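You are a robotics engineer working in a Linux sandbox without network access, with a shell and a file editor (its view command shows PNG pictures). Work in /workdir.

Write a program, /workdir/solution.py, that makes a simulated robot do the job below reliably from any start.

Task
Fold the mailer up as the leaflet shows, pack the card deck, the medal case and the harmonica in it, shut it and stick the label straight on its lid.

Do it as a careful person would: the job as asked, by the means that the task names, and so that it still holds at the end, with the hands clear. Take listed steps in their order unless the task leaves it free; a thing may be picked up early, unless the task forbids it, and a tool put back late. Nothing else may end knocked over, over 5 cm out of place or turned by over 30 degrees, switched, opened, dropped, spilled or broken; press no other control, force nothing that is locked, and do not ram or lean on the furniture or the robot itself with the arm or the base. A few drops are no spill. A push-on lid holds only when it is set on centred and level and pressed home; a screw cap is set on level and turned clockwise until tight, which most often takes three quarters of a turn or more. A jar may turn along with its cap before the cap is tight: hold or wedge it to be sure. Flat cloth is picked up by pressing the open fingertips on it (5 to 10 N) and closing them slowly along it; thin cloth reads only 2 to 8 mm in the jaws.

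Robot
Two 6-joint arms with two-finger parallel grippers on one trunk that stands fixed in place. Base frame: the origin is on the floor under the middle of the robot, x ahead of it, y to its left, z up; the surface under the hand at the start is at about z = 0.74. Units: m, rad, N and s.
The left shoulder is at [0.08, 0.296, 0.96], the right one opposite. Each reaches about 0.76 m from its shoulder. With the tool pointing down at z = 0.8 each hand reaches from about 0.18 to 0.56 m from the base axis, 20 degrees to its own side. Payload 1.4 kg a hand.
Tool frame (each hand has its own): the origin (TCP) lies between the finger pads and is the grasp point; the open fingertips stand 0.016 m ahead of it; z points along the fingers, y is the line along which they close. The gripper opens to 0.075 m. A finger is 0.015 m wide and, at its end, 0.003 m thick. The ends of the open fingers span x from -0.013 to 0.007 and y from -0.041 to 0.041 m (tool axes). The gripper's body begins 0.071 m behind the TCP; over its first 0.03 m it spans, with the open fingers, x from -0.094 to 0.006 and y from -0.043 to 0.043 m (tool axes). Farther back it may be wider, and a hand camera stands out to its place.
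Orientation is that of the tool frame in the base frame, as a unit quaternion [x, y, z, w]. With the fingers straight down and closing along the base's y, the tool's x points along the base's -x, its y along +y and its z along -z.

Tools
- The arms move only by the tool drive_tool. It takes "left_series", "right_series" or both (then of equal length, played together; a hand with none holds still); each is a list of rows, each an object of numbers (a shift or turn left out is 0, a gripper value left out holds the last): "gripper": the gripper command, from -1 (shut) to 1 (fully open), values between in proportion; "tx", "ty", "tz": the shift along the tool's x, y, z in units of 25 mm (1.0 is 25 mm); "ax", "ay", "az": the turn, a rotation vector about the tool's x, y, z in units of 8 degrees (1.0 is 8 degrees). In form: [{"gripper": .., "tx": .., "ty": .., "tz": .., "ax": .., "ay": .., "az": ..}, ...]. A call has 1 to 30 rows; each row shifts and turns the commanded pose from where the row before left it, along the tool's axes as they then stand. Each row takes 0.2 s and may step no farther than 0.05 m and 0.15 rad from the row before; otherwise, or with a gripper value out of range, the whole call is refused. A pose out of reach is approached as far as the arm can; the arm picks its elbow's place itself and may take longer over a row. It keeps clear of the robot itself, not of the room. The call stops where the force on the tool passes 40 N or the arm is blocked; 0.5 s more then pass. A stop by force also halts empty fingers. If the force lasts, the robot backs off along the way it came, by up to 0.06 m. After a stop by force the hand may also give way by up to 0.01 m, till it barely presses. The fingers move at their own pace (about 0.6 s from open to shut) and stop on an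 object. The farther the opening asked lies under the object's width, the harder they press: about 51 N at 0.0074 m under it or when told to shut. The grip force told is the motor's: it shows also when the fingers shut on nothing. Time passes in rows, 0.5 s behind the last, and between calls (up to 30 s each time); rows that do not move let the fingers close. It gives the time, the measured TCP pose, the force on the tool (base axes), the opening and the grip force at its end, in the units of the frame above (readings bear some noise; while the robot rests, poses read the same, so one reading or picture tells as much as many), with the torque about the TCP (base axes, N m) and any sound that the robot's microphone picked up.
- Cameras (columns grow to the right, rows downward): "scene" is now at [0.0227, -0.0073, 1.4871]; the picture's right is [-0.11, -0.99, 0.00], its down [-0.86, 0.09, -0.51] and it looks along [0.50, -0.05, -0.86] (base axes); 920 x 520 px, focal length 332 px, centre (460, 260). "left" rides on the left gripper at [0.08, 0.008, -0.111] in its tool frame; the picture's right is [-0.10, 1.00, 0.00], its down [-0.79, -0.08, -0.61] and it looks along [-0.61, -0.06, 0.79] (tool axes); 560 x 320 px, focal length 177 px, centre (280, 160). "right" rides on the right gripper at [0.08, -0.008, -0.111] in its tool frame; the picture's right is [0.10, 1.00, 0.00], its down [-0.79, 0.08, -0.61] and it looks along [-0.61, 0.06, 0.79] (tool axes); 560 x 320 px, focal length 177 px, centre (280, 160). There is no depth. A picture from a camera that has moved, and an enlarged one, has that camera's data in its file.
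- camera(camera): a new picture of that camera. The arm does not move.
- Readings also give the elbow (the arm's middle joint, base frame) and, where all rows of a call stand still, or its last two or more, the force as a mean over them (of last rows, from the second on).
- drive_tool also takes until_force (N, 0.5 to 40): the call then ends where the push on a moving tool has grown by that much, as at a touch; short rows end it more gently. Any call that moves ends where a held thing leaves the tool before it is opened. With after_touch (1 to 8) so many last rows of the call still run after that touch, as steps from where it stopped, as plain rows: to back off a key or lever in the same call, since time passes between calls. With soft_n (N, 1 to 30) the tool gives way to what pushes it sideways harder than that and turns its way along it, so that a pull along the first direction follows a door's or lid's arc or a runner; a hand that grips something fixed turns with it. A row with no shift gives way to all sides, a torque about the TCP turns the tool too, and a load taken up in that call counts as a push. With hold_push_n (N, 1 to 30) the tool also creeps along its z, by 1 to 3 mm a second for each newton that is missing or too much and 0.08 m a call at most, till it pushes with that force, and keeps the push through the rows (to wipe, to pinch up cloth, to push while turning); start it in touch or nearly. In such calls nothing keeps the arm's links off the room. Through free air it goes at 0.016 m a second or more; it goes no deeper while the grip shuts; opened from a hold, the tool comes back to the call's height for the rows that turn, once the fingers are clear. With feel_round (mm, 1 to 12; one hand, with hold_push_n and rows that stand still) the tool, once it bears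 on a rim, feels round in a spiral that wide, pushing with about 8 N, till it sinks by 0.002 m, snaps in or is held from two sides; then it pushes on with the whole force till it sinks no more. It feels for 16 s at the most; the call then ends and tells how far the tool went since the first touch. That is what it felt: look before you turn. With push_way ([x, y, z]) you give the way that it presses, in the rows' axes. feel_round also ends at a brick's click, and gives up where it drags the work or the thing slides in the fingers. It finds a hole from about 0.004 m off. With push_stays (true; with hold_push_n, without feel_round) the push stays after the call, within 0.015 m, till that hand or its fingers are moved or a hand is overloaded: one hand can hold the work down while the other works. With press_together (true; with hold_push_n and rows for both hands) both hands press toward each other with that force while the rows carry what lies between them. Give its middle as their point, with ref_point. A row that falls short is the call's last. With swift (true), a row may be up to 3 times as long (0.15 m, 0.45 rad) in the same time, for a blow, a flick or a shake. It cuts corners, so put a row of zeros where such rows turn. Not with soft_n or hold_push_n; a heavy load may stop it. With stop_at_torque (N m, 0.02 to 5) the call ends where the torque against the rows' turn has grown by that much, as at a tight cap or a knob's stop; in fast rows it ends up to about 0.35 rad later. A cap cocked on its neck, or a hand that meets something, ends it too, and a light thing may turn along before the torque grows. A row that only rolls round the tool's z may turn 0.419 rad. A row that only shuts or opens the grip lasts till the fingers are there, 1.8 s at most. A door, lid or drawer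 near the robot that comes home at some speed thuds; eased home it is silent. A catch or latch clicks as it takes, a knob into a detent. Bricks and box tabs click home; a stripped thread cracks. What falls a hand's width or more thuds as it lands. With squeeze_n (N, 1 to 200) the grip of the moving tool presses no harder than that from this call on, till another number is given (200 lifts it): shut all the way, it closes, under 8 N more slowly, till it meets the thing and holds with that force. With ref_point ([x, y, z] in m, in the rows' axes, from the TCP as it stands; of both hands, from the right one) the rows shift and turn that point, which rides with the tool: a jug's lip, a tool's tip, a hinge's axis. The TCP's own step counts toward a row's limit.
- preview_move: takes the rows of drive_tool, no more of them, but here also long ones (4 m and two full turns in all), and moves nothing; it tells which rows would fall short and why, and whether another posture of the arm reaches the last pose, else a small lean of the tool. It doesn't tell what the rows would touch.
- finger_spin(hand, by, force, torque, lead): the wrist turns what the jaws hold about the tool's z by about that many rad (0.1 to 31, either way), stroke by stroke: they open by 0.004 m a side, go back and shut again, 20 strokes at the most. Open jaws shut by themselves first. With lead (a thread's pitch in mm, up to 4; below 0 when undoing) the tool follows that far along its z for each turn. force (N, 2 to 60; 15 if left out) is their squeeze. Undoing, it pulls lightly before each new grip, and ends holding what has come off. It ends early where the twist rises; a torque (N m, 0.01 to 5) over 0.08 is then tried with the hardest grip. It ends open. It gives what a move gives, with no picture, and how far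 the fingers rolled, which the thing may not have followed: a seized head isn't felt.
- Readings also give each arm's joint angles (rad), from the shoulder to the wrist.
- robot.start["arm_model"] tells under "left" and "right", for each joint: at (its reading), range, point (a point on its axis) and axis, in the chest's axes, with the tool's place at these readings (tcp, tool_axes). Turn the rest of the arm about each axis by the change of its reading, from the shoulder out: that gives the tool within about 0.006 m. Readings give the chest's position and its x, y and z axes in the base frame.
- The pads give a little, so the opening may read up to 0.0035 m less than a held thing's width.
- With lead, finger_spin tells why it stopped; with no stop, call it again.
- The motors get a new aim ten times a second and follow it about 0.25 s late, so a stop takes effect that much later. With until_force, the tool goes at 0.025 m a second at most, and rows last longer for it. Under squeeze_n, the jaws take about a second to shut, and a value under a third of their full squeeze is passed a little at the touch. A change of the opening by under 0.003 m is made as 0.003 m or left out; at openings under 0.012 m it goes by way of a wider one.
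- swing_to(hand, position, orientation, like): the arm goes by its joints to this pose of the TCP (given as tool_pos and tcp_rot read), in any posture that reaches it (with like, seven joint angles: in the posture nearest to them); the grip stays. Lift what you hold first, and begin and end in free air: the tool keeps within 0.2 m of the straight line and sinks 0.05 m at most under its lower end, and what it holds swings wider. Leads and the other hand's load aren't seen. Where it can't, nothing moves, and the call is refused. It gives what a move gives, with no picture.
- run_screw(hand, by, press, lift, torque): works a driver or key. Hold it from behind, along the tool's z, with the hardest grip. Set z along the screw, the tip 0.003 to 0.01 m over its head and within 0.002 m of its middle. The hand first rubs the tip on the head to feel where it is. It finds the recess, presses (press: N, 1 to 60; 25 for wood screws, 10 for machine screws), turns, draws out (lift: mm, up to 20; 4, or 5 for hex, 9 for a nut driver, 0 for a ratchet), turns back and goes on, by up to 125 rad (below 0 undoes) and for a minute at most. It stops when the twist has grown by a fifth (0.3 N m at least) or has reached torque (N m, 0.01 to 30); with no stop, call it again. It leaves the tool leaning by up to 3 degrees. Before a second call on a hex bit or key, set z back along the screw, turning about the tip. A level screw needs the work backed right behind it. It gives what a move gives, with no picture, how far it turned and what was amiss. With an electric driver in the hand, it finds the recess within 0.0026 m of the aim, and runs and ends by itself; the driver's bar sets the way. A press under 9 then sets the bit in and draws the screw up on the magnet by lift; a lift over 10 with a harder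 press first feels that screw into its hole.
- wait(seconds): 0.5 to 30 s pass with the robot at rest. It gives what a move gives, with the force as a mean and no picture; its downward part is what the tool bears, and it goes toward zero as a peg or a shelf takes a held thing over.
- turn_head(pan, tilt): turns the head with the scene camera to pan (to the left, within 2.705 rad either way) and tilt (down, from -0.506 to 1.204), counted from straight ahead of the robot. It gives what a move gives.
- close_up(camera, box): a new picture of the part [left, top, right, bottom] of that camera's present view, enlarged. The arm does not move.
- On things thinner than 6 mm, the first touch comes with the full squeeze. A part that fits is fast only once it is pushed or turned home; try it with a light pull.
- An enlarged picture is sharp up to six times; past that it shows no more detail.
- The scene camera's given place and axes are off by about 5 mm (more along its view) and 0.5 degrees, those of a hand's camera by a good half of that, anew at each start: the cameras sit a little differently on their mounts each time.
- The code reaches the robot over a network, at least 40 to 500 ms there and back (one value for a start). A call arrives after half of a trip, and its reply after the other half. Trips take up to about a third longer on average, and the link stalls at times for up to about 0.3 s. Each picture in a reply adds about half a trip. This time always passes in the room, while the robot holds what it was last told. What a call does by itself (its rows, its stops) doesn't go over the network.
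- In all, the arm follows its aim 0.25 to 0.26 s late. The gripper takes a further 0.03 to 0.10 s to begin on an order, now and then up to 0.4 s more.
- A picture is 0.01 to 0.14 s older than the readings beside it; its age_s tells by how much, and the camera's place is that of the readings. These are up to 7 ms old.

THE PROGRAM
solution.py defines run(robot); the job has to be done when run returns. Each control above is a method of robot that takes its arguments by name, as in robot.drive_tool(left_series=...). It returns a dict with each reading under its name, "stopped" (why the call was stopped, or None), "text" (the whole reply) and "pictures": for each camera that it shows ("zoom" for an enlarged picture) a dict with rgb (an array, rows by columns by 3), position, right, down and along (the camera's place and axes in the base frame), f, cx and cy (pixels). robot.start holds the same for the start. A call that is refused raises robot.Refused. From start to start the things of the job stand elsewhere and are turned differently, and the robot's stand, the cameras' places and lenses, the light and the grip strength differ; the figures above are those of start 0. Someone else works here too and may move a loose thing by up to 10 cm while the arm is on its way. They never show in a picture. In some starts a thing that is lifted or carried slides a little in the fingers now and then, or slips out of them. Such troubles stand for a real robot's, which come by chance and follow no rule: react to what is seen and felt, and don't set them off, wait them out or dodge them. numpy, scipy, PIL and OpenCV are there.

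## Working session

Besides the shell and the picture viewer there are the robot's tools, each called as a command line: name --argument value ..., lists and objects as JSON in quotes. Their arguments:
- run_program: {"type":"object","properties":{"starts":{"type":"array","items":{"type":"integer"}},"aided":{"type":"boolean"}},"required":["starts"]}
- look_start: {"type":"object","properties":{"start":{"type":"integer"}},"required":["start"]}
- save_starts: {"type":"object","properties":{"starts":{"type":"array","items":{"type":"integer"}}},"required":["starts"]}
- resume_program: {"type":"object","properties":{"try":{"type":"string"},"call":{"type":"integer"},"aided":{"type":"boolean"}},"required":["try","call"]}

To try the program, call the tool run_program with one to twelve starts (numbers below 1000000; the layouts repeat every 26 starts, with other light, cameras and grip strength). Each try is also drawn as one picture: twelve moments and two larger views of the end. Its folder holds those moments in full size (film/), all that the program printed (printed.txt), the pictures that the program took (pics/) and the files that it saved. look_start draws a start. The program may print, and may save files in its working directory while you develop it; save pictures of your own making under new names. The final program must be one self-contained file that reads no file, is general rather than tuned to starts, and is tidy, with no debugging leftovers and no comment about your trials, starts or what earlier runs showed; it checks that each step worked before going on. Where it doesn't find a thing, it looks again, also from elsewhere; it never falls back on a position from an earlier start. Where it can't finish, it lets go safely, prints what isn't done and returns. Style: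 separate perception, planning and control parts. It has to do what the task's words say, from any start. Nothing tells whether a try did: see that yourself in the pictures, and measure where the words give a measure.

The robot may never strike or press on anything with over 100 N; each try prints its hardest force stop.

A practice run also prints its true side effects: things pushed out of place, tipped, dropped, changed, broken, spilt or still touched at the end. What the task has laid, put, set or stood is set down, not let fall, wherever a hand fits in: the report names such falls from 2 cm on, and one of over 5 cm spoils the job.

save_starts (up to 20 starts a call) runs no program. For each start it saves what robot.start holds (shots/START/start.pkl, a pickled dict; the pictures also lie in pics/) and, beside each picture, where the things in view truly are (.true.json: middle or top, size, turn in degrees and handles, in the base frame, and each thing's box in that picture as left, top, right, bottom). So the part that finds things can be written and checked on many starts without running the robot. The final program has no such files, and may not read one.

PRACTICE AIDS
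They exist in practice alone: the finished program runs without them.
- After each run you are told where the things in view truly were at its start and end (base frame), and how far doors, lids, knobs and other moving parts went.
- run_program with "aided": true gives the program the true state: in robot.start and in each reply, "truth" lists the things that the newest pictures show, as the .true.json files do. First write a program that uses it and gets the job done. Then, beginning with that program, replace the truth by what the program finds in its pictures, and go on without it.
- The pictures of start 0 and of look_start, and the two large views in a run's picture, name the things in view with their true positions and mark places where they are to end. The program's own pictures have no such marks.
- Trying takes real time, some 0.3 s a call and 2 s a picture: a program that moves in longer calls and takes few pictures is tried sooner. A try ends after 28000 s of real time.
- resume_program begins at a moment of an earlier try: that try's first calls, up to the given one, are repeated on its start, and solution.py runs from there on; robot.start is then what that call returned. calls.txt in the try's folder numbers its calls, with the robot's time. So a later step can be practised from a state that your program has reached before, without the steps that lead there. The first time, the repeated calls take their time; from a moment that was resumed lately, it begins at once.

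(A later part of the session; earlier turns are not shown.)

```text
truly, at the start (base frame, m): mailer middle [0.372, -0.077, 0.741], turned -68.0 degrees; card deck middle [0.372, 0.319, 0.748], turned 80.0 degrees; mailer inside top [0.376, -0.075, 0.743], turned -68.0 degrees; medal case middle [0.555, 0.195, 0.748], turned -4.0 degrees; harmonica middle [0.336, -0.371, 0.748], turned -158.0 degrees; label middle [0.564, -0.47, 0.815], turned -71.0 degrees; mailer left wall top middle [0.306, 0.085, 0.741], turned to 0.0 degrees (shut 90.0, open 0.0); mailer right front ear middle [0.331, -0.225, 0.741], turned to -0.0 degrees (shut 90.0, open 0.0); mailer left inner wall middle [0.291, 0.121, 0.741], turned to 0.0 degrees (shut 90.0, open 0.0); mailer left outer wall middle [0.321, 0.048, 0.741], turned to -0.0 degrees (shut 90.0, open 0.0); mailer right outer wall middle [0.424, -0.202, 0.741], turned to -0.0 degrees (shut 90.0, open 0.0); mailer left back ear middle [0.413, 0.071, 0.741], turned to 0.0 degrees (shut 90.0, open 0.0); mailer front wall middle [0.284, -0.113, 0.741], turned to -0.0 degrees (shut 90.0, open 0.0); mailer right wall top middle [0.439, -0.238, 0.741], turned to 0.0 degrees (shut 90.0, open 0.0); mailer left front ear middle [0.239, 0.0, 0.741], turned to -0.0 degrees (shut 90.0, open 0.0); mailer right inner wall middle [0.454, -0.275, 0.741], turned to 0.0 degrees (shut 90.0, open 0.0)
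truly, at the end (base frame, m): mailer middle [0.41, 0.002, 0.741], turned -80.0 degrees; medal case middle [0.409, 0.003, 0.768], turned 8.0 degrees; harmonica middle [0.416, 0.001, 0.785], turned -83.0 degrees; label middle [0.406, -0.018, 0.814], turned -80.0 degrees; mailer left wall top middle [0.394, 0.096, 0.815], turned to 90.3 degrees (shut 90.0, open 0.0); mailer left front ear middle [0.362, 0.09, 0.777], turned to 89.5 degrees (shut 90.0, open 0.0); mailer right front ear middle [0.394, -0.097, 0.777], turned to 89.5 degrees (shut 90.0, open 0.0); mailer left outer wall middle [0.394, 0.099, 0.778], turned to 89.6 degrees (shut 90.0, open 0.0); mailer right wall top middle [0.426, -0.092, 0.815], turned to 81.0 degrees (shut 90.0, open 0.0); mailer left inner wall middle [0.395, 0.092, 0.779], turned to 89.2 degrees (shut 90.0, open 0.0); mailer left lid wing middle [0.397, 0.089, 0.785], turned to 89.2 degrees (shut 90.0, open 0.0); mailer right outer wall middle [0.427, -0.095, 0.778], turned to 89.7 degrees (shut 90.0, open 0.0); mailer right inner wall middle [0.426, -0.088, 0.78], turned to 98.4 degrees (shut 90.0, open 0.0); mailer right lid wing middle [0.427, -0.084, 0.785], turned to 89.2 degrees (shut 90.0, open 0.0); mailer front wall middle [0.352, -0.008, 0.778], turned to 89.4 degrees (shut 90.0, open 0.0); mailer tuck flap middle [0.355, -0.007, 0.777], turned to 88.3 degrees (shut 90.0, open 0.0)
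truly, parts that move: mailer left wall top turns from 90 (shut) to 0 (open) degrees: 0 at the start, -0.3 to 98.9 on the way, 90.3 at the end; mailer right front ear turns from 90 (shut) to 0 (open) degrees: -0 at the start, -6.8 to 145.1 on the way, 89.5 at the end; mailer left inner wall turns from 90 (shut) to 0 (open) degrees: 0 at the start, -1.6 to 107.3 on the way, 89.2 at the end; mailer left outer wall turns from 90 (shut) to 0 (open) degrees: -0 at the start, -0 to 90.3 on the way, 89.6 at the end; mailer right outer wall turns from 90 (shut) to 0 (open) degrees: -0 at the start, -0 to 90.4 on the way, 89.7 at the end; mailer left back ear turns from 90 (shut) to 0 (open) degrees: 0 at the start, -13.3 to 140.5 on the way, 89.5 at the end; mailer front wall turns from 90 (shut) to 0 (open) degrees: -0 at the start, -0 to 138.3 on the way, 89.4 at the end; mailer right wall top turns from 90 (shut) to 0 (open) degrees: 0 at the start, -0.2 to 81.3 on the way, 81 at the end
DONE 11

start 3: the program ran to its end; ended at 699 s after 306 calls; force stops 0; side effects: keepsake box front is still touched; keepsake box left inner is still touched; picture: runs/083_start3/film.png
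truly, at the start (base frame, m): mailer middle [0.328, -0.069, 0.741], turned -108.0 degrees; card deck middle [0.415, 0.39, 0.748], turned 166.0 degrees; mailer inside top [0.332, -0.071, 0.743], turned -108.0 degrees; medal case middle [0.487, 0.222, 0.748], turned -22.0 degrees; harmonica middle [0.244, -0.434, 0.748], turned 170.0 degrees; label middle [0.351, -0.479, 0.815], turned -103.0 degrees; mailer left front ear middle [0.277, 0.075, 0.741], turned to -0.0 degrees (shut 90.0, open 0.0); mailer right back ear middle [0.379, -0.214, 0.741], turned to 0.0 degrees (shut 90.0, open 0.0); mailer right wall top middle [0.273, -0.235, 0.741], turned to 0.0 degrees (shut 90.0, open 0.0); mailer right outer wall middle [0.286, -0.198, 0.741], turned to -0.0 degrees (shut 90.0, open 0.0); mailer right inner wall middle [0.261, -0.273, 0.741], turned to 0.0 degrees (shut 90.0, open 0.0); mailer front wall middle [0.238, -0.04, 0.741], turned to -0.0 degrees (shut 90.0, open 0.0); mailer left outer wall middle [0.371, 0.059, 0.741], turned to -0.0 degrees (shut 90.0, open 0.0); mailer left wall top middle [0.383, 0.097, 0.741], turned to 0.0 degrees (shut 90.0, open 0.0); mailer right lid wing middle [0.472, -0.238, 0.741], turned to 0.0 degrees (shut 90.0, open 0.0); mailer left inner wall middle [0.395, 0.134, 0.741], turned to 0.0 degrees (shut 90.0, open 0.0)
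truly, at the end (base frame, m): mailer middle [0.344, 0.377, 0.852], turned 9.0 degrees; card deck middle [0.42, 0.418, 0.748], turned 158.0 degrees; medal case middle [0.546, 0.35, 0.748], turned 5.0 degrees; harmonica middle [0.244, -0.434, 0.748], turned 170.0 degrees; label middle [0.351, -0.479, 0.815], turned -103.0 degrees; mailer front wall middle [0.316, 0.346, 0.935], turned to 27.2 degrees (shut 90.0, open 0.0); mailer left front ear middle [0.205, 0.328, 0.889], turned to -1.3 degrees (shut 90.0, open 0.0); mailer left outer wall middle [0.219, 0.359, 0.803], turned to 2.2 degrees (shut 90.0, open 0.0); mailer left inner wall middle [0.176, 0.388, 0.808], turned to 72.4 degrees (shut 90.0, open 0.0); mailer right front ear middle [0.402, 0.385, 0.969], turned to 86.0 degrees (shut 90.0, open 0.0); mailer back wall middle [0.352, 0.442, 0.806], turned to 68.8 degrees (shut 90.0, open 0.0); mailer left back ear middle [0.24, 0.423, 0.762], turned to 0.6 degrees (shut 90.0, open 0.0); mailer right back ear middle [0.434, 0.45, 0.866], turned to 82.4 degrees (shut 90.0, open 0.0); mailer right outer wall middle [0.468, 0.396, 0.901], turned to 0.4 degrees (shut 90.0, open 0.0); mailer left lid wing middle [0.229, 0.517, 0.774], turned to 1.4 degrees (shut 90.0, open 0.0); mailer lid middle [0.335, 0.533, 0.815], turned to 0.0 degrees (shut 90.0, open 0.0)
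truly, parts that move: mailer left front ear turns from 90 (shut) to 0 (open) degrees: -0 at the start, -6.2 to -0 on the way, -1.3 at the end; mailer right back ear turns from 90 (shut) to 0 (open) degrees: 0 at the start, -1.5 to 139.2 on the way, 82.4 at the end; mailer right wall top turns from 90 (shut) to 0 (open) degrees: 0 at the start, -0.2 to 0 on the way, -0.1 at the end; mailer right outer wall turns from 90 (shut) to 0 (open) degrees: -0 at the start, -0.1 to 0.5 on the way, 0.4 at the end; mailer right inner wall turns from 90 (shut) to 0 (open) degrees: 0 at the start, 0 to 0.2 on the way, 0.1 at the end; mailer front wall turns from 90 (shut) to 0 (open) degrees: -0 at the start, -49.4 to 138 on the way, 27.2 at the end; mailer left outer wall turns from 90 (shut) to 0 (open) degrees: -0 at the start, -10.9 to 2.4 on the way, 2.2 at the end; mailer left wall top turns from 90 (shut) to 0 (open) degrees: 0 at the start, 0 to 34.4 on the way, 28 at the end
GAVE UP 6 the mailer does not lie as it should

start 7: the program ran to its end; ended at 1416 s after 528 calls; force stops 1, the hardest at 40 N; side effects: none; picture: runs/083_start7/film.png
truly, at the start (base frame, m): mailer middle [0.374, -0.013, 0.741], turned 56.0 degrees; card deck middle [0.389, 0.436, 0.748], turned 118.0 degrees; mailer inside top [0.371, -0.011, 0.743], turned 56.0 degrees; medal case middle [0.513, 0.29, 0.748], turned -82.0 degrees; harmonica middle [0.362, -0.405, 0.748], turned -129.0 degrees; label middle [0.452, -0.471, 0.815], turned -80.0 degrees; mailer left outer wall middle [0.298, -0.124, 0.741], turned to -0.0 degrees (shut 90.0, open 0.0); mailer left wall top middle [0.275, -0.157, 0.741], turned to 0.0 degrees (shut 90.0, open 0.0); mailer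 left inner wall middle [0.253, -0.189, 0.741], turned to 0.0 degrees (shut 90.0, open 0.0); mailer left front ear middle [0.383, -0.166, 0.741], turned to -0.0 degrees (shut 90.0, open 0.0); mailer left back ear middle [0.228, -0.06, 0.741], turned to 0.0 degrees (shut 90.0, open 0.0); mailer front wall middle [0.453, -0.067, 0.741], turned to 0.0 degrees (shut 90.0, open 0.0); mailer back wall middle [0.295, 0.041, 0.741], turned to -0.0 degrees (shut 90.0, open 0.0); mailer left lid wing middle [0.153, 0.0, 0.741], turned to 0.0 degrees (shut 90.0, open 0.0); mailer right lid wing middle [0.283, 0.189, 0.741], turned to 0.0 degrees (shut 90.0, open 0.0); mailer lid middle [0.218, 0.094, 0.741], turned to -0.0 degrees (shut 90.0, open 0.0)
truly, at the end (base frame, m): mailer middle [0.435, 0.019, 0.741], turned -90.0 degrees; medal case middle [0.435, 0.021, 0.768], turned -1.0 degrees; harmonica middle [0.436, 0.013, 0.785], turned 90.0 degrees; label middle [0.429, -0.005, 0.814], turned -90.0 degrees; mailer left front ear middle [0.402, 0.114, 0.777], turned to 89.5 degrees (shut 90.0, open 0.0); mailer left wall top middle [0.435, 0.114, 0.814], turned to 90.4 degrees (shut 90.0, open 0.0); label feeder middle [0.49, -0.464, 0.777], turned -80.0 degrees; mailer left outer wall middle [0.435, 0.117, 0.778], turned to 89.6 degrees (shut 90.0, open 0.0); mailer left inner wall middle [0.435, 0.11, 0.779], turned to 89.0 degrees (shut 90.0, open 0.0); mailer left lid wing middle [0.436, 0.106, 0.785], turned to 89.2 degrees (shut 90.0, open 0.0); mailer right front ear middle [0.401, -0.076, 0.777], turned to 89.5 degrees (shut 90.0, open 0.0); mailer right wall top middle [0.434, -0.076, 0.815], turned to 80.8 degrees (shut 90.0, open 0.0); mailer right outer wall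 middle [0.434, -0.08, 0.778], turned to 89.7 degrees (shut 90.0, open 0.0); mailer right inner wall middle [0.434, -0.072, 0.78], turned to 98.6 degrees (shut 90.0, open 0.0); mailer right lid wing middle [0.436, -0.068, 0.785], turned to 89.2 degrees (shut 90.0, open 0.0); mailer front wall middle [0.375, 0.019, 0.778], turned to 89.3 degrees (shut 90.0, open 0.0)
truly, parts that move: mailer left outer wall turns from 90 (shut) to 0 (open) degrees: -0 at the start, -0 to 90.3 on the way, 89.6 at the end; mailer left wall top turns from 90 (shut) to 0 (open) degrees: 0 at the start, -0.3 to 99.4 on the way, 90.4 at the end; mailer left inner wall turns from 90 (shut) to 0 (open) degrees: 0 at the start, 0 to 106.5 on the way, 89 at the end; mailer left front ear turns from 90 (shut) to 0 (open) degrees: -0 at the start, -2 to 147.6 on the way, 89.5 at the end; mailer left back ear turns from 90 (shut) to 0 (open) degrees: 0 at the start, -13.9 to 139.5 on the way, 89.5 at the end; mailer front wall turns from 90 (shut) to 0 (open) degrees: 0 at the start, 0 to 135.4 on the way, 89.3 at the end; mailer back wall turns from 90 (shut) to 0 (open) degrees: -0 at the start, -0 to 142.7 on the way, 91 at the end; mailer left lid wing turns from 90 (shut) to 0 (open) degrees: 0 at the start, 0 to 98.7 on the way, 89.2 at the end
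DONE 11

start 17: the program ran to its end; ended at 717 s after 291 calls; force stops 0; side effects: keepsake medal on the floor; keepsake box front is still touched; keepsake box left inner is still touched; picture: runs/083_start17/film.png
truly, at the start (base frame, m): mailer middle [0.462, -0.081, 0.741], turned 29.0 degrees; card deck middle [0.527, 0.36, 0.748], turned -14.0 degrees; mailer inside top [0.46, -0.077, 0.743], turned 29.0 degrees; medal case middle [0.399, 0.328, 0.748], turned 162.0 degrees; harmonica middle [0.444, -0.489, 0.748], turned -6.0 degrees; label middle [0.485, -0.355, 0.815], turned -61.0 degrees; mailer lid middle [0.37, 0.085, 0.741], turned to -0.0 degrees (shut 90.0, open 0.0); mailer tuck flap middle [0.326, 0.164, 0.741], turned to -0.0 degrees (shut 90.0, open 0.0); mailer left lid wing middle [0.27, 0.03, 0.741], turned to 0.0 degrees (shut 90.0, open 0.0); mailer back wall middle [0.415, 0.003, 0.741], turned to -0.0 degrees (shut 90.0, open 0.0); mailer left inner wall middle [0.274, -0.184, 0.741], turned to 0.0 degrees (shut 90.0, open 0.0); mailer left wall top middle [0.309, -0.165, 0.741], turned to 0.0 degrees (shut 90.0, open 0.0); mailer left front ear middle [0.401, -0.222, 0.741], turned to -0.0 degrees (shut 90.0, open 0.0); mailer left outer wall middle [0.344, -0.146, 0.741], turned to -0.0 degrees (shut 90.0, open 0.0); mailer right lid wing middle [0.47, 0.14, 0.741], turned to 0.0 degrees (shut 90.0, open 0.0); mailer left back ear middle [0.31, -0.057, 0.741], turned to 0.0 degrees (shut 90.0, open 0.0)
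truly, at the end (base frame, m): mailer middle [0.389, 0.364, 0.881], turned 9.0 degrees; card deck middle [0.527, 0.36, 0.748], turned -14.0 degrees; harmonica middle [0.444, -0.489, 0.748], turned -6.0 degrees; label middle [0.485, -0.355, 0.815], turned -61.0 degrees; mailer front wall middle [0.344, 0.329, 0.951], turned to 37.1 degrees (shut 90.0, open 0.0); mailer left front ear middle [0.248, 0.312, 0.88], turned to -0.9 degrees (shut 90.0, open 0.0); mailer left outer wall middle [0.28, 0.347, 0.803], turned to 2.2 degrees (shut 90.0, open 0.0); mailer right front ear middle [0.42, 0.368, 1.004], turned to 86.6 degrees (shut 90.0, open 0.0); mailer left wall top middle [0.247, 0.345, 0.781], turned to 30.6 degrees (shut 90.0, open 0.0); mailer left inner wall middle [0.213, 0.362, 0.776], turned to 10.6 degrees (shut 90.0, open 0.0); mailer back wall middle [0.403, 0.434, 0.845], turned to 68.9 degrees (shut 90.0, open 0.0); mailer left back ear middle [0.306, 0.417, 0.775], turned to 0.0 degrees (shut 90.0, open 0.0); mailer right back ear middle [0.468, 0.439, 0.923], turned to 83.4 degrees (shut 90.0, open 0.0); mailer right outer wall middle [0.498, 0.382, 0.96], turned to 0.5 degrees (shut 90.0, open 0.0); mailer left lid wing middle [0.286, 0.508, 0.794], turned to 1.4 degrees (shut 90.0, open 0.0); mailer lid middle [0.378, 0.524, 0.86], turned to 0.3 degrees (shut 90.0, open 0.0)
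truly, parts that move: mailer lid turns from 90 (shut) to 0 (open) degrees: -0 at the start, -2 to 14 on the way, 0.3 at the end; mailer tuck flap turns from 90 (shut) to 0 (open) degrees: -0 at the start, -0 to 0.4 on the way, 0.4 at the end; mailer left lid wing turns from 90 (shut) to 0 (open) degrees: 0 at the start, 0 to 3.4 on the way, 1.4 at the end; mailer back wall turns from 90 (shut) to 0 (open) degrees: -0 at the start, -0 to 143 on the way, 68.9 at the end; mailer left inner wall turns from 90 (shut) to 0 (open) degrees: 0 at the start, 0 to 15.9 on the way, 10.6 at the end; mailer left wall top turns from 90 (shut) to 0 (open) degrees: 0 at the start, 0 to 31.7 on the way, 30.6 at the end; mailer left front ear turns from 90 (shut) to 0 (open) degrees: -0 at the start, -5.3 to -0 on the way, -0.9 at the end; mailer left outer wall turns from 90 (shut) to 0 (open) degrees: -0 at the start, -9 to 2.4 on the way, 2.2 at the end
GAVE UP 6 the mailer does not lie as it should

start 19: the program ran to its end; ended at 764 s after 307 calls; force stops 0; side effects: keepsake box front is still touched; keepsake box left inner is still touched; picture: runs/083_start19/film.png
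truly, at the start (base frame, m): mailer middle [0.403, 0.078, 0.741], turned -134.0 degrees; card deck middle [0.311, 0.276, 0.748], turned -95.0 degrees; mailer inside top [0.406, 0.076, 0.743], turned -134.0 degrees; medal case middle [0.384, 0.448, 0.748], turned -8.0 degrees; harmonica middle [0.25, -0.296, 0.748], turned 162.0 degrees; label middle [0.571, -0.339, 0.815], turned -52.0 degrees; mailer right wall top middle [0.282, -0.048, 0.741], turned to 0.0 degrees (shut 90.0, open 0.0); mailer right inner wall middle [0.255, -0.076, 0.741], turned to 0.0 degrees (shut 90.0, open 0.0); mailer right back ear middle [0.387, -0.074, 0.741], turned to 0.0 degrees (shut 90.0, open 0.0); mailer right outer wall middle [0.309, -0.019, 0.741], turned to -0.0 degrees (shut 90.0, open 0.0); mailer right lid wing middle [0.46, -0.135, 0.741], turned to 0.0 degrees (shut 90.0, open 0.0); mailer front wall middle [0.334, 0.144, 0.741], turned to 0.0 degrees (shut 90.0, open 0.0); mailer right front ear middle [0.251, 0.056, 0.741], turned to -0.0 degrees (shut 90.0, open 0.0); mailer back wall middle [0.472, 0.012, 0.741], turned to -0.0 degrees (shut 90.0, open 0.0); mailer left front ear middle [0.419, 0.231, 0.741], turned to -0.0 degrees (shut 90.0, open 0.0); mailer lid middle [0.539, -0.053, 0.741], turned to -0.0 degrees (shut 90.0, open 0.0)
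truly, at the end (base frame, m): mailer middle [0.342, 0.372, 0.83], turned 9.0 degrees; card deck middle [0.319, 0.366, 0.748], turned -126.0 degrees; mailer inside top [0.343, 0.375, 0.826], turned 9.0 degrees; harmonica middle [0.25, -0.296, 0.748], turned 162.0 degrees; label middle [0.571, -0.339, 0.815], turned -52.0 degrees; mailer front wall middle [0.329, 0.356, 0.922], turned to 8.5 degrees (shut 90.0, open 0.0); mailer left front ear middle [0.211, 0.338, 0.901], turned to -1.0 degrees (shut 90.0, open 0.0); mailer left outer wall middle [0.211, 0.353, 0.807], turned to 2.2 degrees (shut 90.0, open 0.0); mailer right front ear middle [0.419, 0.397, 0.939], turned to 85.9 degrees (shut 90.0, open 0.0); mailer left inner wall middle [0.168, 0.386, 0.809], turned to 77.2 degrees (shut 90.0, open 0.0); mailer left back ear middle [0.227, 0.402, 0.75], turned to -0.3 degrees (shut 90.0, open 0.0); mailer back wall middle [0.345, 0.422, 0.771], turned to 75.5 degrees (shut 90.0, open 0.0); mailer right back ear middle [0.436, 0.436, 0.813], turned to 83.7 degrees (shut 90.0, open 0.0); mailer right outer wall middle [0.474, 0.393, 0.853], turned to 0.6 degrees (shut 90.0, open 0.0); mailer left lid wing middle [0.22, 0.497, 0.748], turned to 1.4 degrees (shut 90.0, open 0.0); mailer lid middle [0.331, 0.514, 0.767], turned to 0.9 degrees (shut 90.0, open 0.0)
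truly, parts that move: mailer right wall top turns from 90 (shut) to 0 (open) degrees: 0 at the start, -0.2 to 0.3 on the way, 0.2 at the end; mailer right inner wall turns from 90 (shut) to 0 (open) degrees: 0 at the start, 0 to 0.5 on the way, 0.5 at the end; mailer right back ear turns from 90 (shut) to 0 (open) degrees: 0 at the start, -4.7 to 141.5 on the way, 83.7 at the end; mailer right outer wall turns from 90 (shut) to 0 (open) degrees: -0 at the start, -0.1 to 0.6 on the way, 0.6 at the end; mailer right lid wing turns from 90 (shut) to 0 (open) degrees: 0 at the start, 0 to 1.4 on the way, 0.5 at the end; mailer front wall turns from 90 (shut) to 0 (open) degrees: 0 at the start, -18.8 to 137.1 on the way, 8.5 at the end; mailer right front ear turns from 90 (shut) to 0 (open) degrees: -0 at the start, -4.6 to 144.6 on the way, 85.9 at the end; mailer back wall turns from 90 (shut) to 0 (open) degrees: -0 at the start, -0 to 142.5 on the way, 75.5 at the end
GAVE UP 6 the left hand has no clear way

start 25: the program did not end by itself; ended at 577 s after 244 calls; force stops 0; side effects: keepsake box front is still touched; keepsake box left inner is still touched; picture: runs/083_start25/film.png
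truly, at the start (base frame, m): mailer middle [0.486, 0.089, 0.741], turned -56.0 degrees; card deck middle [0.566, 0.434, 0.748], turned -10.0 degrees; mailer inside top [0.489, 0.091, 0.743], turned -56.0 degrees; medal case middle [0.403, 0.4, 0.748], turned 145.0 degrees; harmonica middle [0.425, -0.45, 0.748], turned 166.0 degrees; label middle [0.394, -0.275, 0.815], turned -92.0 degrees; mailer left front ear middle [0.34, 0.136, 0.741], turned to -0.0 degrees (shut 90.0, open 0.0); mailer left outer wall middle [0.41, 0.201, 0.741], turned to -0.0 degrees (shut 90.0, open 0.0); mailer left wall top middle [0.388, 0.233, 0.741], turned to 0.0 degrees (shut 90.0, open 0.0); mailer left inner wall middle [0.366, 0.266, 0.741], turned to 0.0 degrees (shut 90.0, open 0.0); mailer front wall middle [0.407, 0.035, 0.741], turned to 0.0 degrees (shut 90.0, open 0.0); mailer left back ear middle [0.496, 0.242, 0.741], turned to 0.0 degrees (shut 90.0, open 0.0); mailer right front ear middle [0.476, -0.064, 0.741], turned to -0.0 degrees (shut 90.0, open 0.0); label feeder middle [0.432, -0.276, 0.777], turned -92.0 degrees; mailer back wall middle [0.565, 0.143, 0.741], turned to -0.0 degrees (shut 90.0, open 0.0); mailer left lid wing middle [0.578, 0.29, 0.741], turned to 0.0 degrees (shut 90.0, open 0.0)
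truly, at the end (base frame, m): mailer middle [0.298, 0.446, 0.92], turned 33.0 degrees; card deck middle [0.566, 0.434, 0.748], turned -10.0 degrees; mailer inside top [0.298, 0.447, 0.916], turned 33.0 degrees; medal case middle [0.347, 0.502, 0.748], turned -175.0 degrees; harmonica middle [0.425, -0.45, 0.748], turned 166.0 degrees; label middle [0.394, -0.275, 0.815], turned -92.0 degrees; mailer front wall middle [0.285, 0.45, 1.013], turned to -16.4 degrees (shut 90.0, open 0.0); mailer left front ear middle [0.184, 0.384, 1.001], turned to -0.8 degrees (shut 90.0, open 0.0); mailer left outer wall middle [0.185, 0.374, 0.907], turned to 2.1 degrees (shut 90.0, open 0.0); mailer left inner wall middle [0.153, 0.397, 0.898], turned to 19.2 degrees (shut 90.0, open 0.0); mailer left wall top middle [0.153, 0.358, 0.903], turned to 102.1 degrees (shut 90.0, open 0.0); mailer back wall middle [0.293, 0.466, 0.845], turned to 73.7 degrees (shut 90.0, open 0.0); mailer left back ear middle [0.193, 0.398, 0.834], turned to -0.7 degrees (shut 90.0, open 0.0); mailer right outer wall middle [0.41, 0.52, 0.932], turned to 0.6 degrees (shut 90.0, open 0.0); mailer right back ear middle [0.367, 0.528, 0.878], turned to 81.7 degrees (shut 90.0, open 0.0); mailer right wall top middle [0.443, 0.543, 0.936], turned to -0.0 degrees (shut 90.0, open 0.0)
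truly, parts that move: mailer left front ear turns from 90 (shut) to 0 (open) degrees: -0 at the start, -9.4 to -0 on the way, -0.8 at the end; mailer left outer wall turns from 90 (shut) to 0 (open) degrees: -0 at the start, -0 to 2.2 on the way, 2.1 at the end; mailer left wall top turns from 90 (shut) to 0 (open) degrees: 0 at the start, 0 to 102.1 on the way, 102.1 at the end; mailer left inner wall turns from 90 (shut) to 0 (open) degrees: 0 at the start, 0 to 20.9 on the way, 19.2 at the end; mailer front wall turns from 90 (shut) to 0 (open) degrees: 0 at the start, -16.4 to 139.6 on the way, -16.4 at the end; mailer left back ear turns from 90 (shut) to 0 (open) degrees: 0 at the start, -13.9 to 0 on the way, -0.7 at the end; mailer right front ear turns from 90 (shut) to 0 (open) degrees: -0 at the start, -9.4 to 141.2 on the way, 83.6 at the end; mailer back wall turns from 90 (shut) to 0 (open) degrees: -0 at the start, -0 to 142.7 on the way, 73.7 at the end
```

```bash
cd /workdir; for s in 0 4 8 10 16 21 2 3 7 17 19 25; do echo "--- $s"; grep -E "SETBACK|GAVE|FAILED|STOP|REFUSED|NOWAY" runs/083_start$s/log.txt | cut -c1-150 | head -4; done; dev/lg 83_start4 "== 6" "GAVE" 170 | head -70
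```

```text
--- 0
  SETBACK 343 the right side does not roll < fold_side roll_side roll_side
  SETBACK 421 the right side does not roll < fold_side roll_side roll_side
  SETBACK 499 the right side does not roll < fold_side roll_side roll_side
  SETBACK 577 the right side does not roll < fold_side roll_side roll_side
--- 4
  SETBACK 203 the mailer does not lie as it should < fold_side hold_box_at slide_box look
   REFUSED 237 swing_to it found no way there; nothing moved
  SETBACK 237 the right hand does not get there < straighten_back_wall send
   REFUSED 238 swing_to it found no way there; nothing moved
--- 8
   REFUSED 250 swing_to it found no way there; nothing moved
  SETBACK 250 the right hand does not get there < straighten_back_wall send
   REFUSED 251 swing_to it found no way there; nothing moved
  SETBACK 251 the left hand does not get there < stand_back let_go send
--- 10
   REFUSED 232 swing_to it found no way there; nothing moved
  SETBACK 232 the right hand does not get there < straighten_back_wall send
   REFUSED 233 swing_to it found no way there; nothing moved
  SETBACK 233 the left hand does not get there < stand_back let_go send
--- 16
  SETBACK 190 the mailer does not lie as it should < fold_side hold_box_at slide_box look
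   REFUSED 224 swing_to it found no way there; nothing moved
  SETBACK 224 the right hand does not get there < straighten_back_wall send
   REFUSED 225 swing_to it found no way there; nothing moved
--- 21
  SETBACK 158 the front wall does not lift < <module> fold_long_walls lift_front_wall
  SETBACK 298 the right side does not lock < <module> fold_side
  SETBACK 348 the right side does not lock < <module> fold_side
  SETBACK 400 the right side does not lock < <module> fold_side
--- 2
  SETBACK 181 the mailer does not lie as it should < fold_side hold_box_at slide_box look
   REFUSED 242 swing_to it found no way there; nothing moved
  SETBACK 242 the right hand does not get there < go_under send
  SETBACK 301 the right side does not lock < <module> fold_side
--- 3
   REFUSED 202 swing_to it found no way there; nothing moved
  SETBACK 202 the right hand does not get there < straighten_back_wall send
   REFUSED 203 swing_to it found no way there; nothing moved
  SETBACK 203 the left hand does not get there < stand_back let_go send
--- 7
   STOP 91 stopped in row 15 (left hand): the force on the tool passed its limit at 40 N (the readings are from after the stop); the commanded pose is
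  SETBACK 91 a move was stopped: stopped in row 15 (left hand): the force on the tool passed its limit at 40 N (the readings are from after the stop);
  SETBACK 198 the mailer does not lie as it should < fold_side hold_box_at slide_box look
   STOP 232 stopped in row 4 (right hand): the arm was blocked; the commanded pose is now the measured one
--- 17
   REFUSED 188 swing_to it found no way there; nothing moved
  SETBACK 188 the right hand does not get there < straighten_back_wall send
   REFUSED 189 swing_to it found no way there; nothing moved
  SETBACK 189 the left hand does not get there < stand_back let_go send
--- 19
  SETBACK 192 the mailer does not lie as it should < fold_side hold_box_at slide_box look
   REFUSED 227 swing_to it found no way there; nothing moved
  SETBACK 227 the right hand does not get there < straighten_back_wall send
   REFUSED 228 swing_to it found no way there; nothing moved
--- 25
  SETBACK 191 the mailer does not lie as it should < fold_side hold_box_at slide_box look
   REFUSED 226 swing_to it found no way there; nothing moved
  SETBACK 226 the right hand does not get there < straighten_back_wall send
   REFUSED 227 swing_to it found no way there; nothing moved
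== 6 fold the right side
   199 let_go r at(223 -27 27) miss(0 -0 0) F(0 0 -0) w75
   200 let_go r at(240 -54 65) miss(-0 -0 0) F(0 -0 1) w75
  LOOK 203 0.412 -0.003 -42.4 e-4,-5,-0.4 w0.42 FW=83(82) BW=112 LID=12(1) TF=-3(0)
  SETBACK 203 the mailer does not lie as it should < fold_side hold_box_at slide_box look
  LOOK 207 0.411 -0.003 -42.4 e-5,-5,-0.4 w0.02 FW=83 BW=81 TF=-4(0) RFE=-3(-1) RBE=-0 ROW=1 RWT=-1 RIW=-1
  LOOK 208 0.411 -0.003 -42.3 e-5,-5,-0.3 w0.04 FW=83 BW=81 TF=-4(0) RFE=-1(-1) RBE=-1 ROW=1 RWT=-0 RIW=-1
  LOOK 209 0.411 -0.003 -42.4 e-5,-5,-0.4 w0.03 FW=83 BW=81 TF=-4(0) RFE=-1(-1) RBE=-1 ROW=1 RWT=-1 RIW=-0
  LOOK 210 0.411 -0.003 -42.3 e-5,-5,-0.3 w0.03 FW=83 BW=81 TF=-4(0) RFE=-1(-1) RBE=-0 ROW=1 RWT=-1 RIW=-0
  LOOK 213 0.411 -0.003 -42.4 e-5,-5,-0.4 w0.03 FW=83(82) BW=81 LID=5(1) TF=-3(0)
   216 pinch l at(-56 -65 60) miss(1 -1 0) F(-0 0 -0) w2
   217 slide_box l at(-73 26 61) miss(0 -1 -0) F(-0 -0 -0) w2
   218 hold_box_at l at(-56 -62 58) miss(1 1 2) F(-0 -0 -14) w2
  LOOK 219 0.423 -0.001 -99.5 e-4,-5,-0.5 w0.04 FW=87(88) LID=4(1)
  plan_pokes  right m11
   222 fold_ear r at(63 35 17) miss(-2 -2 1) F(-1 1 -0) w0
   224 fold_ear r at(147 34 61) miss(-0 -1 1) F(0 0 0) w0
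  LOOK 226 0.425 -0.002 -99.3 e-3,-6,-0.3 w0.05 BW=76(77) RBE=83(82)
  plan_pokes  right m13
   229 fold_ear r at(62 -36 13) miss(-0 5 3) F(-1 -1 -0) w0
   231 fold_ear r at(142 -43 57) miss(-0 1 0) F(1 -1 0) w0
  LOOK 233 0.424 -0.001 -99.4 e-4,-6,-0.4 w0.05 BW=75(77) RFE=83(87)
   236 pinch r at(100 37 60) miss(-0 -0 2) F(0 -0 1) w2
   TEXT 237 right hand out of reach, approached as far as the arm can: row 4 (row 4: the arm would meet the other arm; short by 0.006 m and 0.07 rad)
   TEXT 237 the right forearm leant on something, up to 13 N
   REFUSED 237 swing_to it found no way there; nothing moved
  SETBACK 237 the right hand does not get there < straighten_back_wall send
   TEXT 238 left hand out of reach, approached as far as the arm can: row 1 (row 1: the arm would meet the other arm; short by 0.01 m and 0.035 rad)
   TEXT 238 the right forearm leant on something, up to 9 N
   REFUSED 238 swing_to it found no way there; nothing moved
  SETBACK 238 the left hand does not get there < stand_back let_go send
   TEXT 239 the right forearm leant on something, up to 12 N
   239 let_go r at(98 35 41) miss(-4 -4 -1) F(-1 -2 1) w17
   TEXT 240 the right forearm leant on something, up to 13 N
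   240 let_go r at(115 3 74) miss(-20 1 8) F(-2 -3 5) w17
   TEXT 241 the left forearm leant on something, up to 7 N
  LOOK 246 0.424 -0.001 -99.4 e+64,-438,-136.4 w40.19 FW=88(-55) BW=75(92) LWT=0(25) LIW=0(24) RFE=83(86) RBE=83(69) ROW=-1(0) RWT=-1 RIW=0
  LOOK 247 0.424 -0.001 -99.4 e+64,-438,-136.4 w36.33 FW=88(-55) BW=75(92) LWT=0(25) LIW=0(24) RFE=83(86) RBE=83(69) ROW=-1(0) RWT=-1 RIW=0
  LOOK 248 0.424 -0.001 -99.4 e+64,-438,-136.4 w33.04 FW=88(-55) BW=75(92) LWT=0(25) LIW=0(24) RFE=83(86) RBE=83(69) ROW=-1(0) RWT=-1 RIW=0
  LOOK 249 0.424 -0.001 -99.4 e+65,-438,-136.4 w39.29 FW=88(-55) BW=75(92) LWT=0(25) LIW=0(24) RFE=83(86) RBE=83(69) ROW=-1(0) RWT=-1 RIW=0
  LOOK 250 0.424 -0.001 -99.4 e+65,-438,-136.4 w35.88 FW=88(-55) BW=75(92) LWT=0(25) LIW=0(24) RFE=83(86) RBE=83(69) ROW=-1(0) RWT=-1 RIW=0
  LOOK 251 0.424 -0.001 -99.4 e+65,-438,-136.4 w35.60 FW=88(-55) BW=75(92) LWT=0(25) LIW=0(24) RFE=83(86) RBE=83(69) ROW=-1(0) RWT=-1 RIW=0
  LOOK 252 0.424 -0.001 -99.4 e+65,-438,-136.4 w35.00 FW=88(-55) BW=75(92) LWT=0(25) LIW=0(24) RFE=83(86) RBE=83(69) ROW=-1(0) RWT=-1 RIW=0
  LOOK 253 0.424 -0.001 -99.4 e+65,-438,-136.4 w40.35 FW=88(-55) BW=75(92) LWT=0(25) LIW=0(24) RFE=83(86) RBE=83(69) ROW=-1(0) RWT=-1 RIW=0
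  LOOK 254 0.424 -0.001 -99.4 e+65,-436,-136.4 w31.89 FW=88(-55) BW=75(92) LWT=0(25) LIW=0(24) RFE=83(86) RBE=83(69) ROW=-1(0) RWT=-1 RIW=0
  LOOK 255 0.424 -0.001 -99.4 e+65,-436,-136.4 w39.29 FW=88(-55) BW=75(92) LWT=0(25) LIW=0(24) RFE=83(86) RBE=83(69) ROW=-1(0) RWT=-1 RIW=0
  LOOK 256 0.424 -0.001 -99.4 e+65,-436,-136.4 w35.85 FW=88(-55) BW=75(92) LWT=0(25) LIW=0(24) RFE=83(86) RBE=83(69) ROW=-1(0) RWT=-1 RIW=0
  LOOK 257 0.424 -0.001 -99.4 e+65,-436,-136.4 w33.04 FW=88(-55) BW=75(92) LWT=0(25) LIW=0(24) RFE=83(86) RBE=83(69) ROW=-1(0) RWT=-1 RIW=0
  LOOK 258 0.128 0.094 -90.0 e-231,-341,-127.0 w1.30 FW=88(-55) BW=103(92) LWT=0(25) LIW=0(24) RFE=83(86) RBE=83(69) ROW=8(0) RWT=-1 RIW=-1
  LOOK 259 0.128 0.095 -89.9 e-231,-340,-126.9 w1.00 FW=88(-55) BW=103(92) LWT=0(25) LIW=0(24) RFE=83(86) RBE=83(69) ROW=7(0) RWT=-1 RIW=-1
  LOOK 260 0.128 0.095 -89.9 e-231,-340,-126.9 w1.00 FW=88(-55) BW=103(92) LWT=0(25) LIW=0(24) RFE=83(86) RBE=83(69) ROW=7(0) RWT=-1 RIW=-1
  LOOK 261 0.424 -0.001 -99.4 e+65,-436,-136.4 w28.55 FW=88(-55) BW=75(92) LWT=0(25) LIW=0(24) RFE=83(86) RBE=83(69) ROW=-1(0) RWT=-1 RIW=0
  LOOK 262 0.128 0.095 -89.9 e-231,-340,-126.9 w1.23 FW=88(-55) BW=101(92) LWT=0(25) LIW=0(24) RFE=83(86) RBE=83(69) ROW=7(0) RWT=-1 RIW=-1
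  LOOK 263 0.128 0.095 -89.9 e-231,-340,-126.9 w1.00 FW=88(-55) BW=102(92) LWT=0(25) LIW=0(24) RFE=83(86) RBE=83(69) ROW=7(0) RWT=-1 RIW=-1
  LOOK 264 0.128 0.095 -89.9 e-231,-340,-126.9 w1.00 FW=88(-55) BW=103(92) LWT=0(25) LIW=0(24) RFE=83(86) RBE=83(69) ROW=7(0) RWT=-1 RIW=-1
  SETBACK 264 the mailer does not lie as it should < recover find_mailer_again look
  LOOK 270 0.128 0.095 -89.9 e-194,-341,-122.9 w1.09 FW=88(-39) BW=103(85) LBE=-4(1) LOW=1(-2) LWT=0(37) LIW=0(64) RFE=83(86) RBE=83(69) ROW=7(-1) RWT=-1 RIW=-1
  LOOK 271 0.128 0.095 -89.9 e-194,-341,-122.9 w1.00 FW=88(-39) BW=103(85) LBE=-4(1) LOW=1(-2) LWT=0(37) LIW=0(64) RFE=83(86) RBE=83(69) ROW=7(-1) RWT=-1 RIW=-1
  LOOK 272 0.128 0.095 -89.9 e-194,-341,-122.9 w1.15 FW=88(-39) BW=103(85) LBE=-4(1) LOW=1(-2) LWT=0(37) LIW=0(64) RFE=83(86) RBE=83(69) ROW=7(-1) RWT=-1 RIW=-1
  LOOK 273 0.127 0.094 -89.7 e-195,-342,-122.7 w1.01 FW=88(-39) BW=102(85) LBE=-4(1) LOW=1(-2) LWT=0(37) LIW=0(64) RFE=83(86) RBE=83(69) ROW=8(-1) RWT=-1 RIW=-1
  LOOK 274 0.128 0.095 -89.9 e-194,-341,-122.9 w1.12 FW=88(-39) BW=102(85) LBE=-4(1) LOW=1(-2) LWT=0(37) LIW=0(64) RFE=83(86) RBE=83(69) ROW=7(-1) RWT=-1 RIW=-1
  LOOK 275 0.128 0.095 -89.9 e-194,-341,-122.9 w1.15 FW=88(-39) BW=102(85) LBE=-4(1) LOW=1(-2) LWT=0(37) LIW=0(64) RFE=83(86) RBE=83(69) ROW=7(-1) RWT=-1 RIW=-1
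  LOOK 276 0.128 0.095 -89.9 e-194,-341,-122.9 w1.00 FW=88(-39) BW=103(85) LBE=-4(1) LOW=1(-2) LWT=0(37) LIW=0(64) RFE=83(86) RBE=83(69) ROW=7(-1) RWT=-1 RIW=-1
  LOOK 277 0.127 0.094 -89.5 e-195,-342,-122.5 w1.00 FW=88(-39) BW=103(85) LBE=-4(1) LOW=1(-2) LWT=0(37) LIW=0(64) RFE=83(86) RBE=83(69) ROW=7(-1) RWT=-1 RIW=-1
  LOOK 278 0.128 0.095 -89.9 e-194,-341,-122.9 w1.12 FW=88(-39) BW=103(85) LBE=-4(1) LOW=1(-2) LWT=0(37) LIW=0(64) RFE=83(86) RBE=83(69) ROW=7(-1) RWT=-1 RIW=-1
  LOOK 279 0.127 0.095 -89.4 e-195,-341,-122.4 w1.02 FW=88(-39) BW=102(85) LBE=-4(1) LOW=1(-2) LWT=0(37) LIW=0(64) RFE=83(86) RBE=83(69) ROW=6(-1) RWT=-2 RIW=-2
  LOOK 280 0.128 0.095 -89.9 e-194,-341,-122.9 w1.13 FW=88(-39) BW=103(85) LBE=-4(1) LOW=1(-2) LWT=0(37) LIW=0(64) RFE=83(86) RBE=83(69) ROW=7(-1) RWT=-1 RIW=-1
  LOOK 281 0.128 0.095 -89.9 e-194,-341,-122.9 w1.12 FW=88(-39) BW=103(85) LBE=-4(1) LOW=1(-2) LWT=0(37) LIW=0(64) RFE=83(86) RBE=83(69) ROW=7(-1) RWT=-1 RIW=-1
  LOOK 282 0.128 0.095 -89.0 e-194,-341,-122.0 w1.09 FW=88(-39) BW=103(85) LBE=-4(1) LOW=1(-2) LWT=0(37) LIW=0(64) RFE=83(86) RBE=83(69) ROW=7(-1) RWT=-1 RIW=-1
  LOOK 283 0.127 0.095 -89.4 e-195,-341,-122.4 w1.00 FW=88(-39) BW=103(85) LBE=-4(1) LOW=1(-2) LWT=0(37) LIW=0(64) RFE=83(86) RBE=83(69) ROW=6(-1) RWT=-2 RIW=-2
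```

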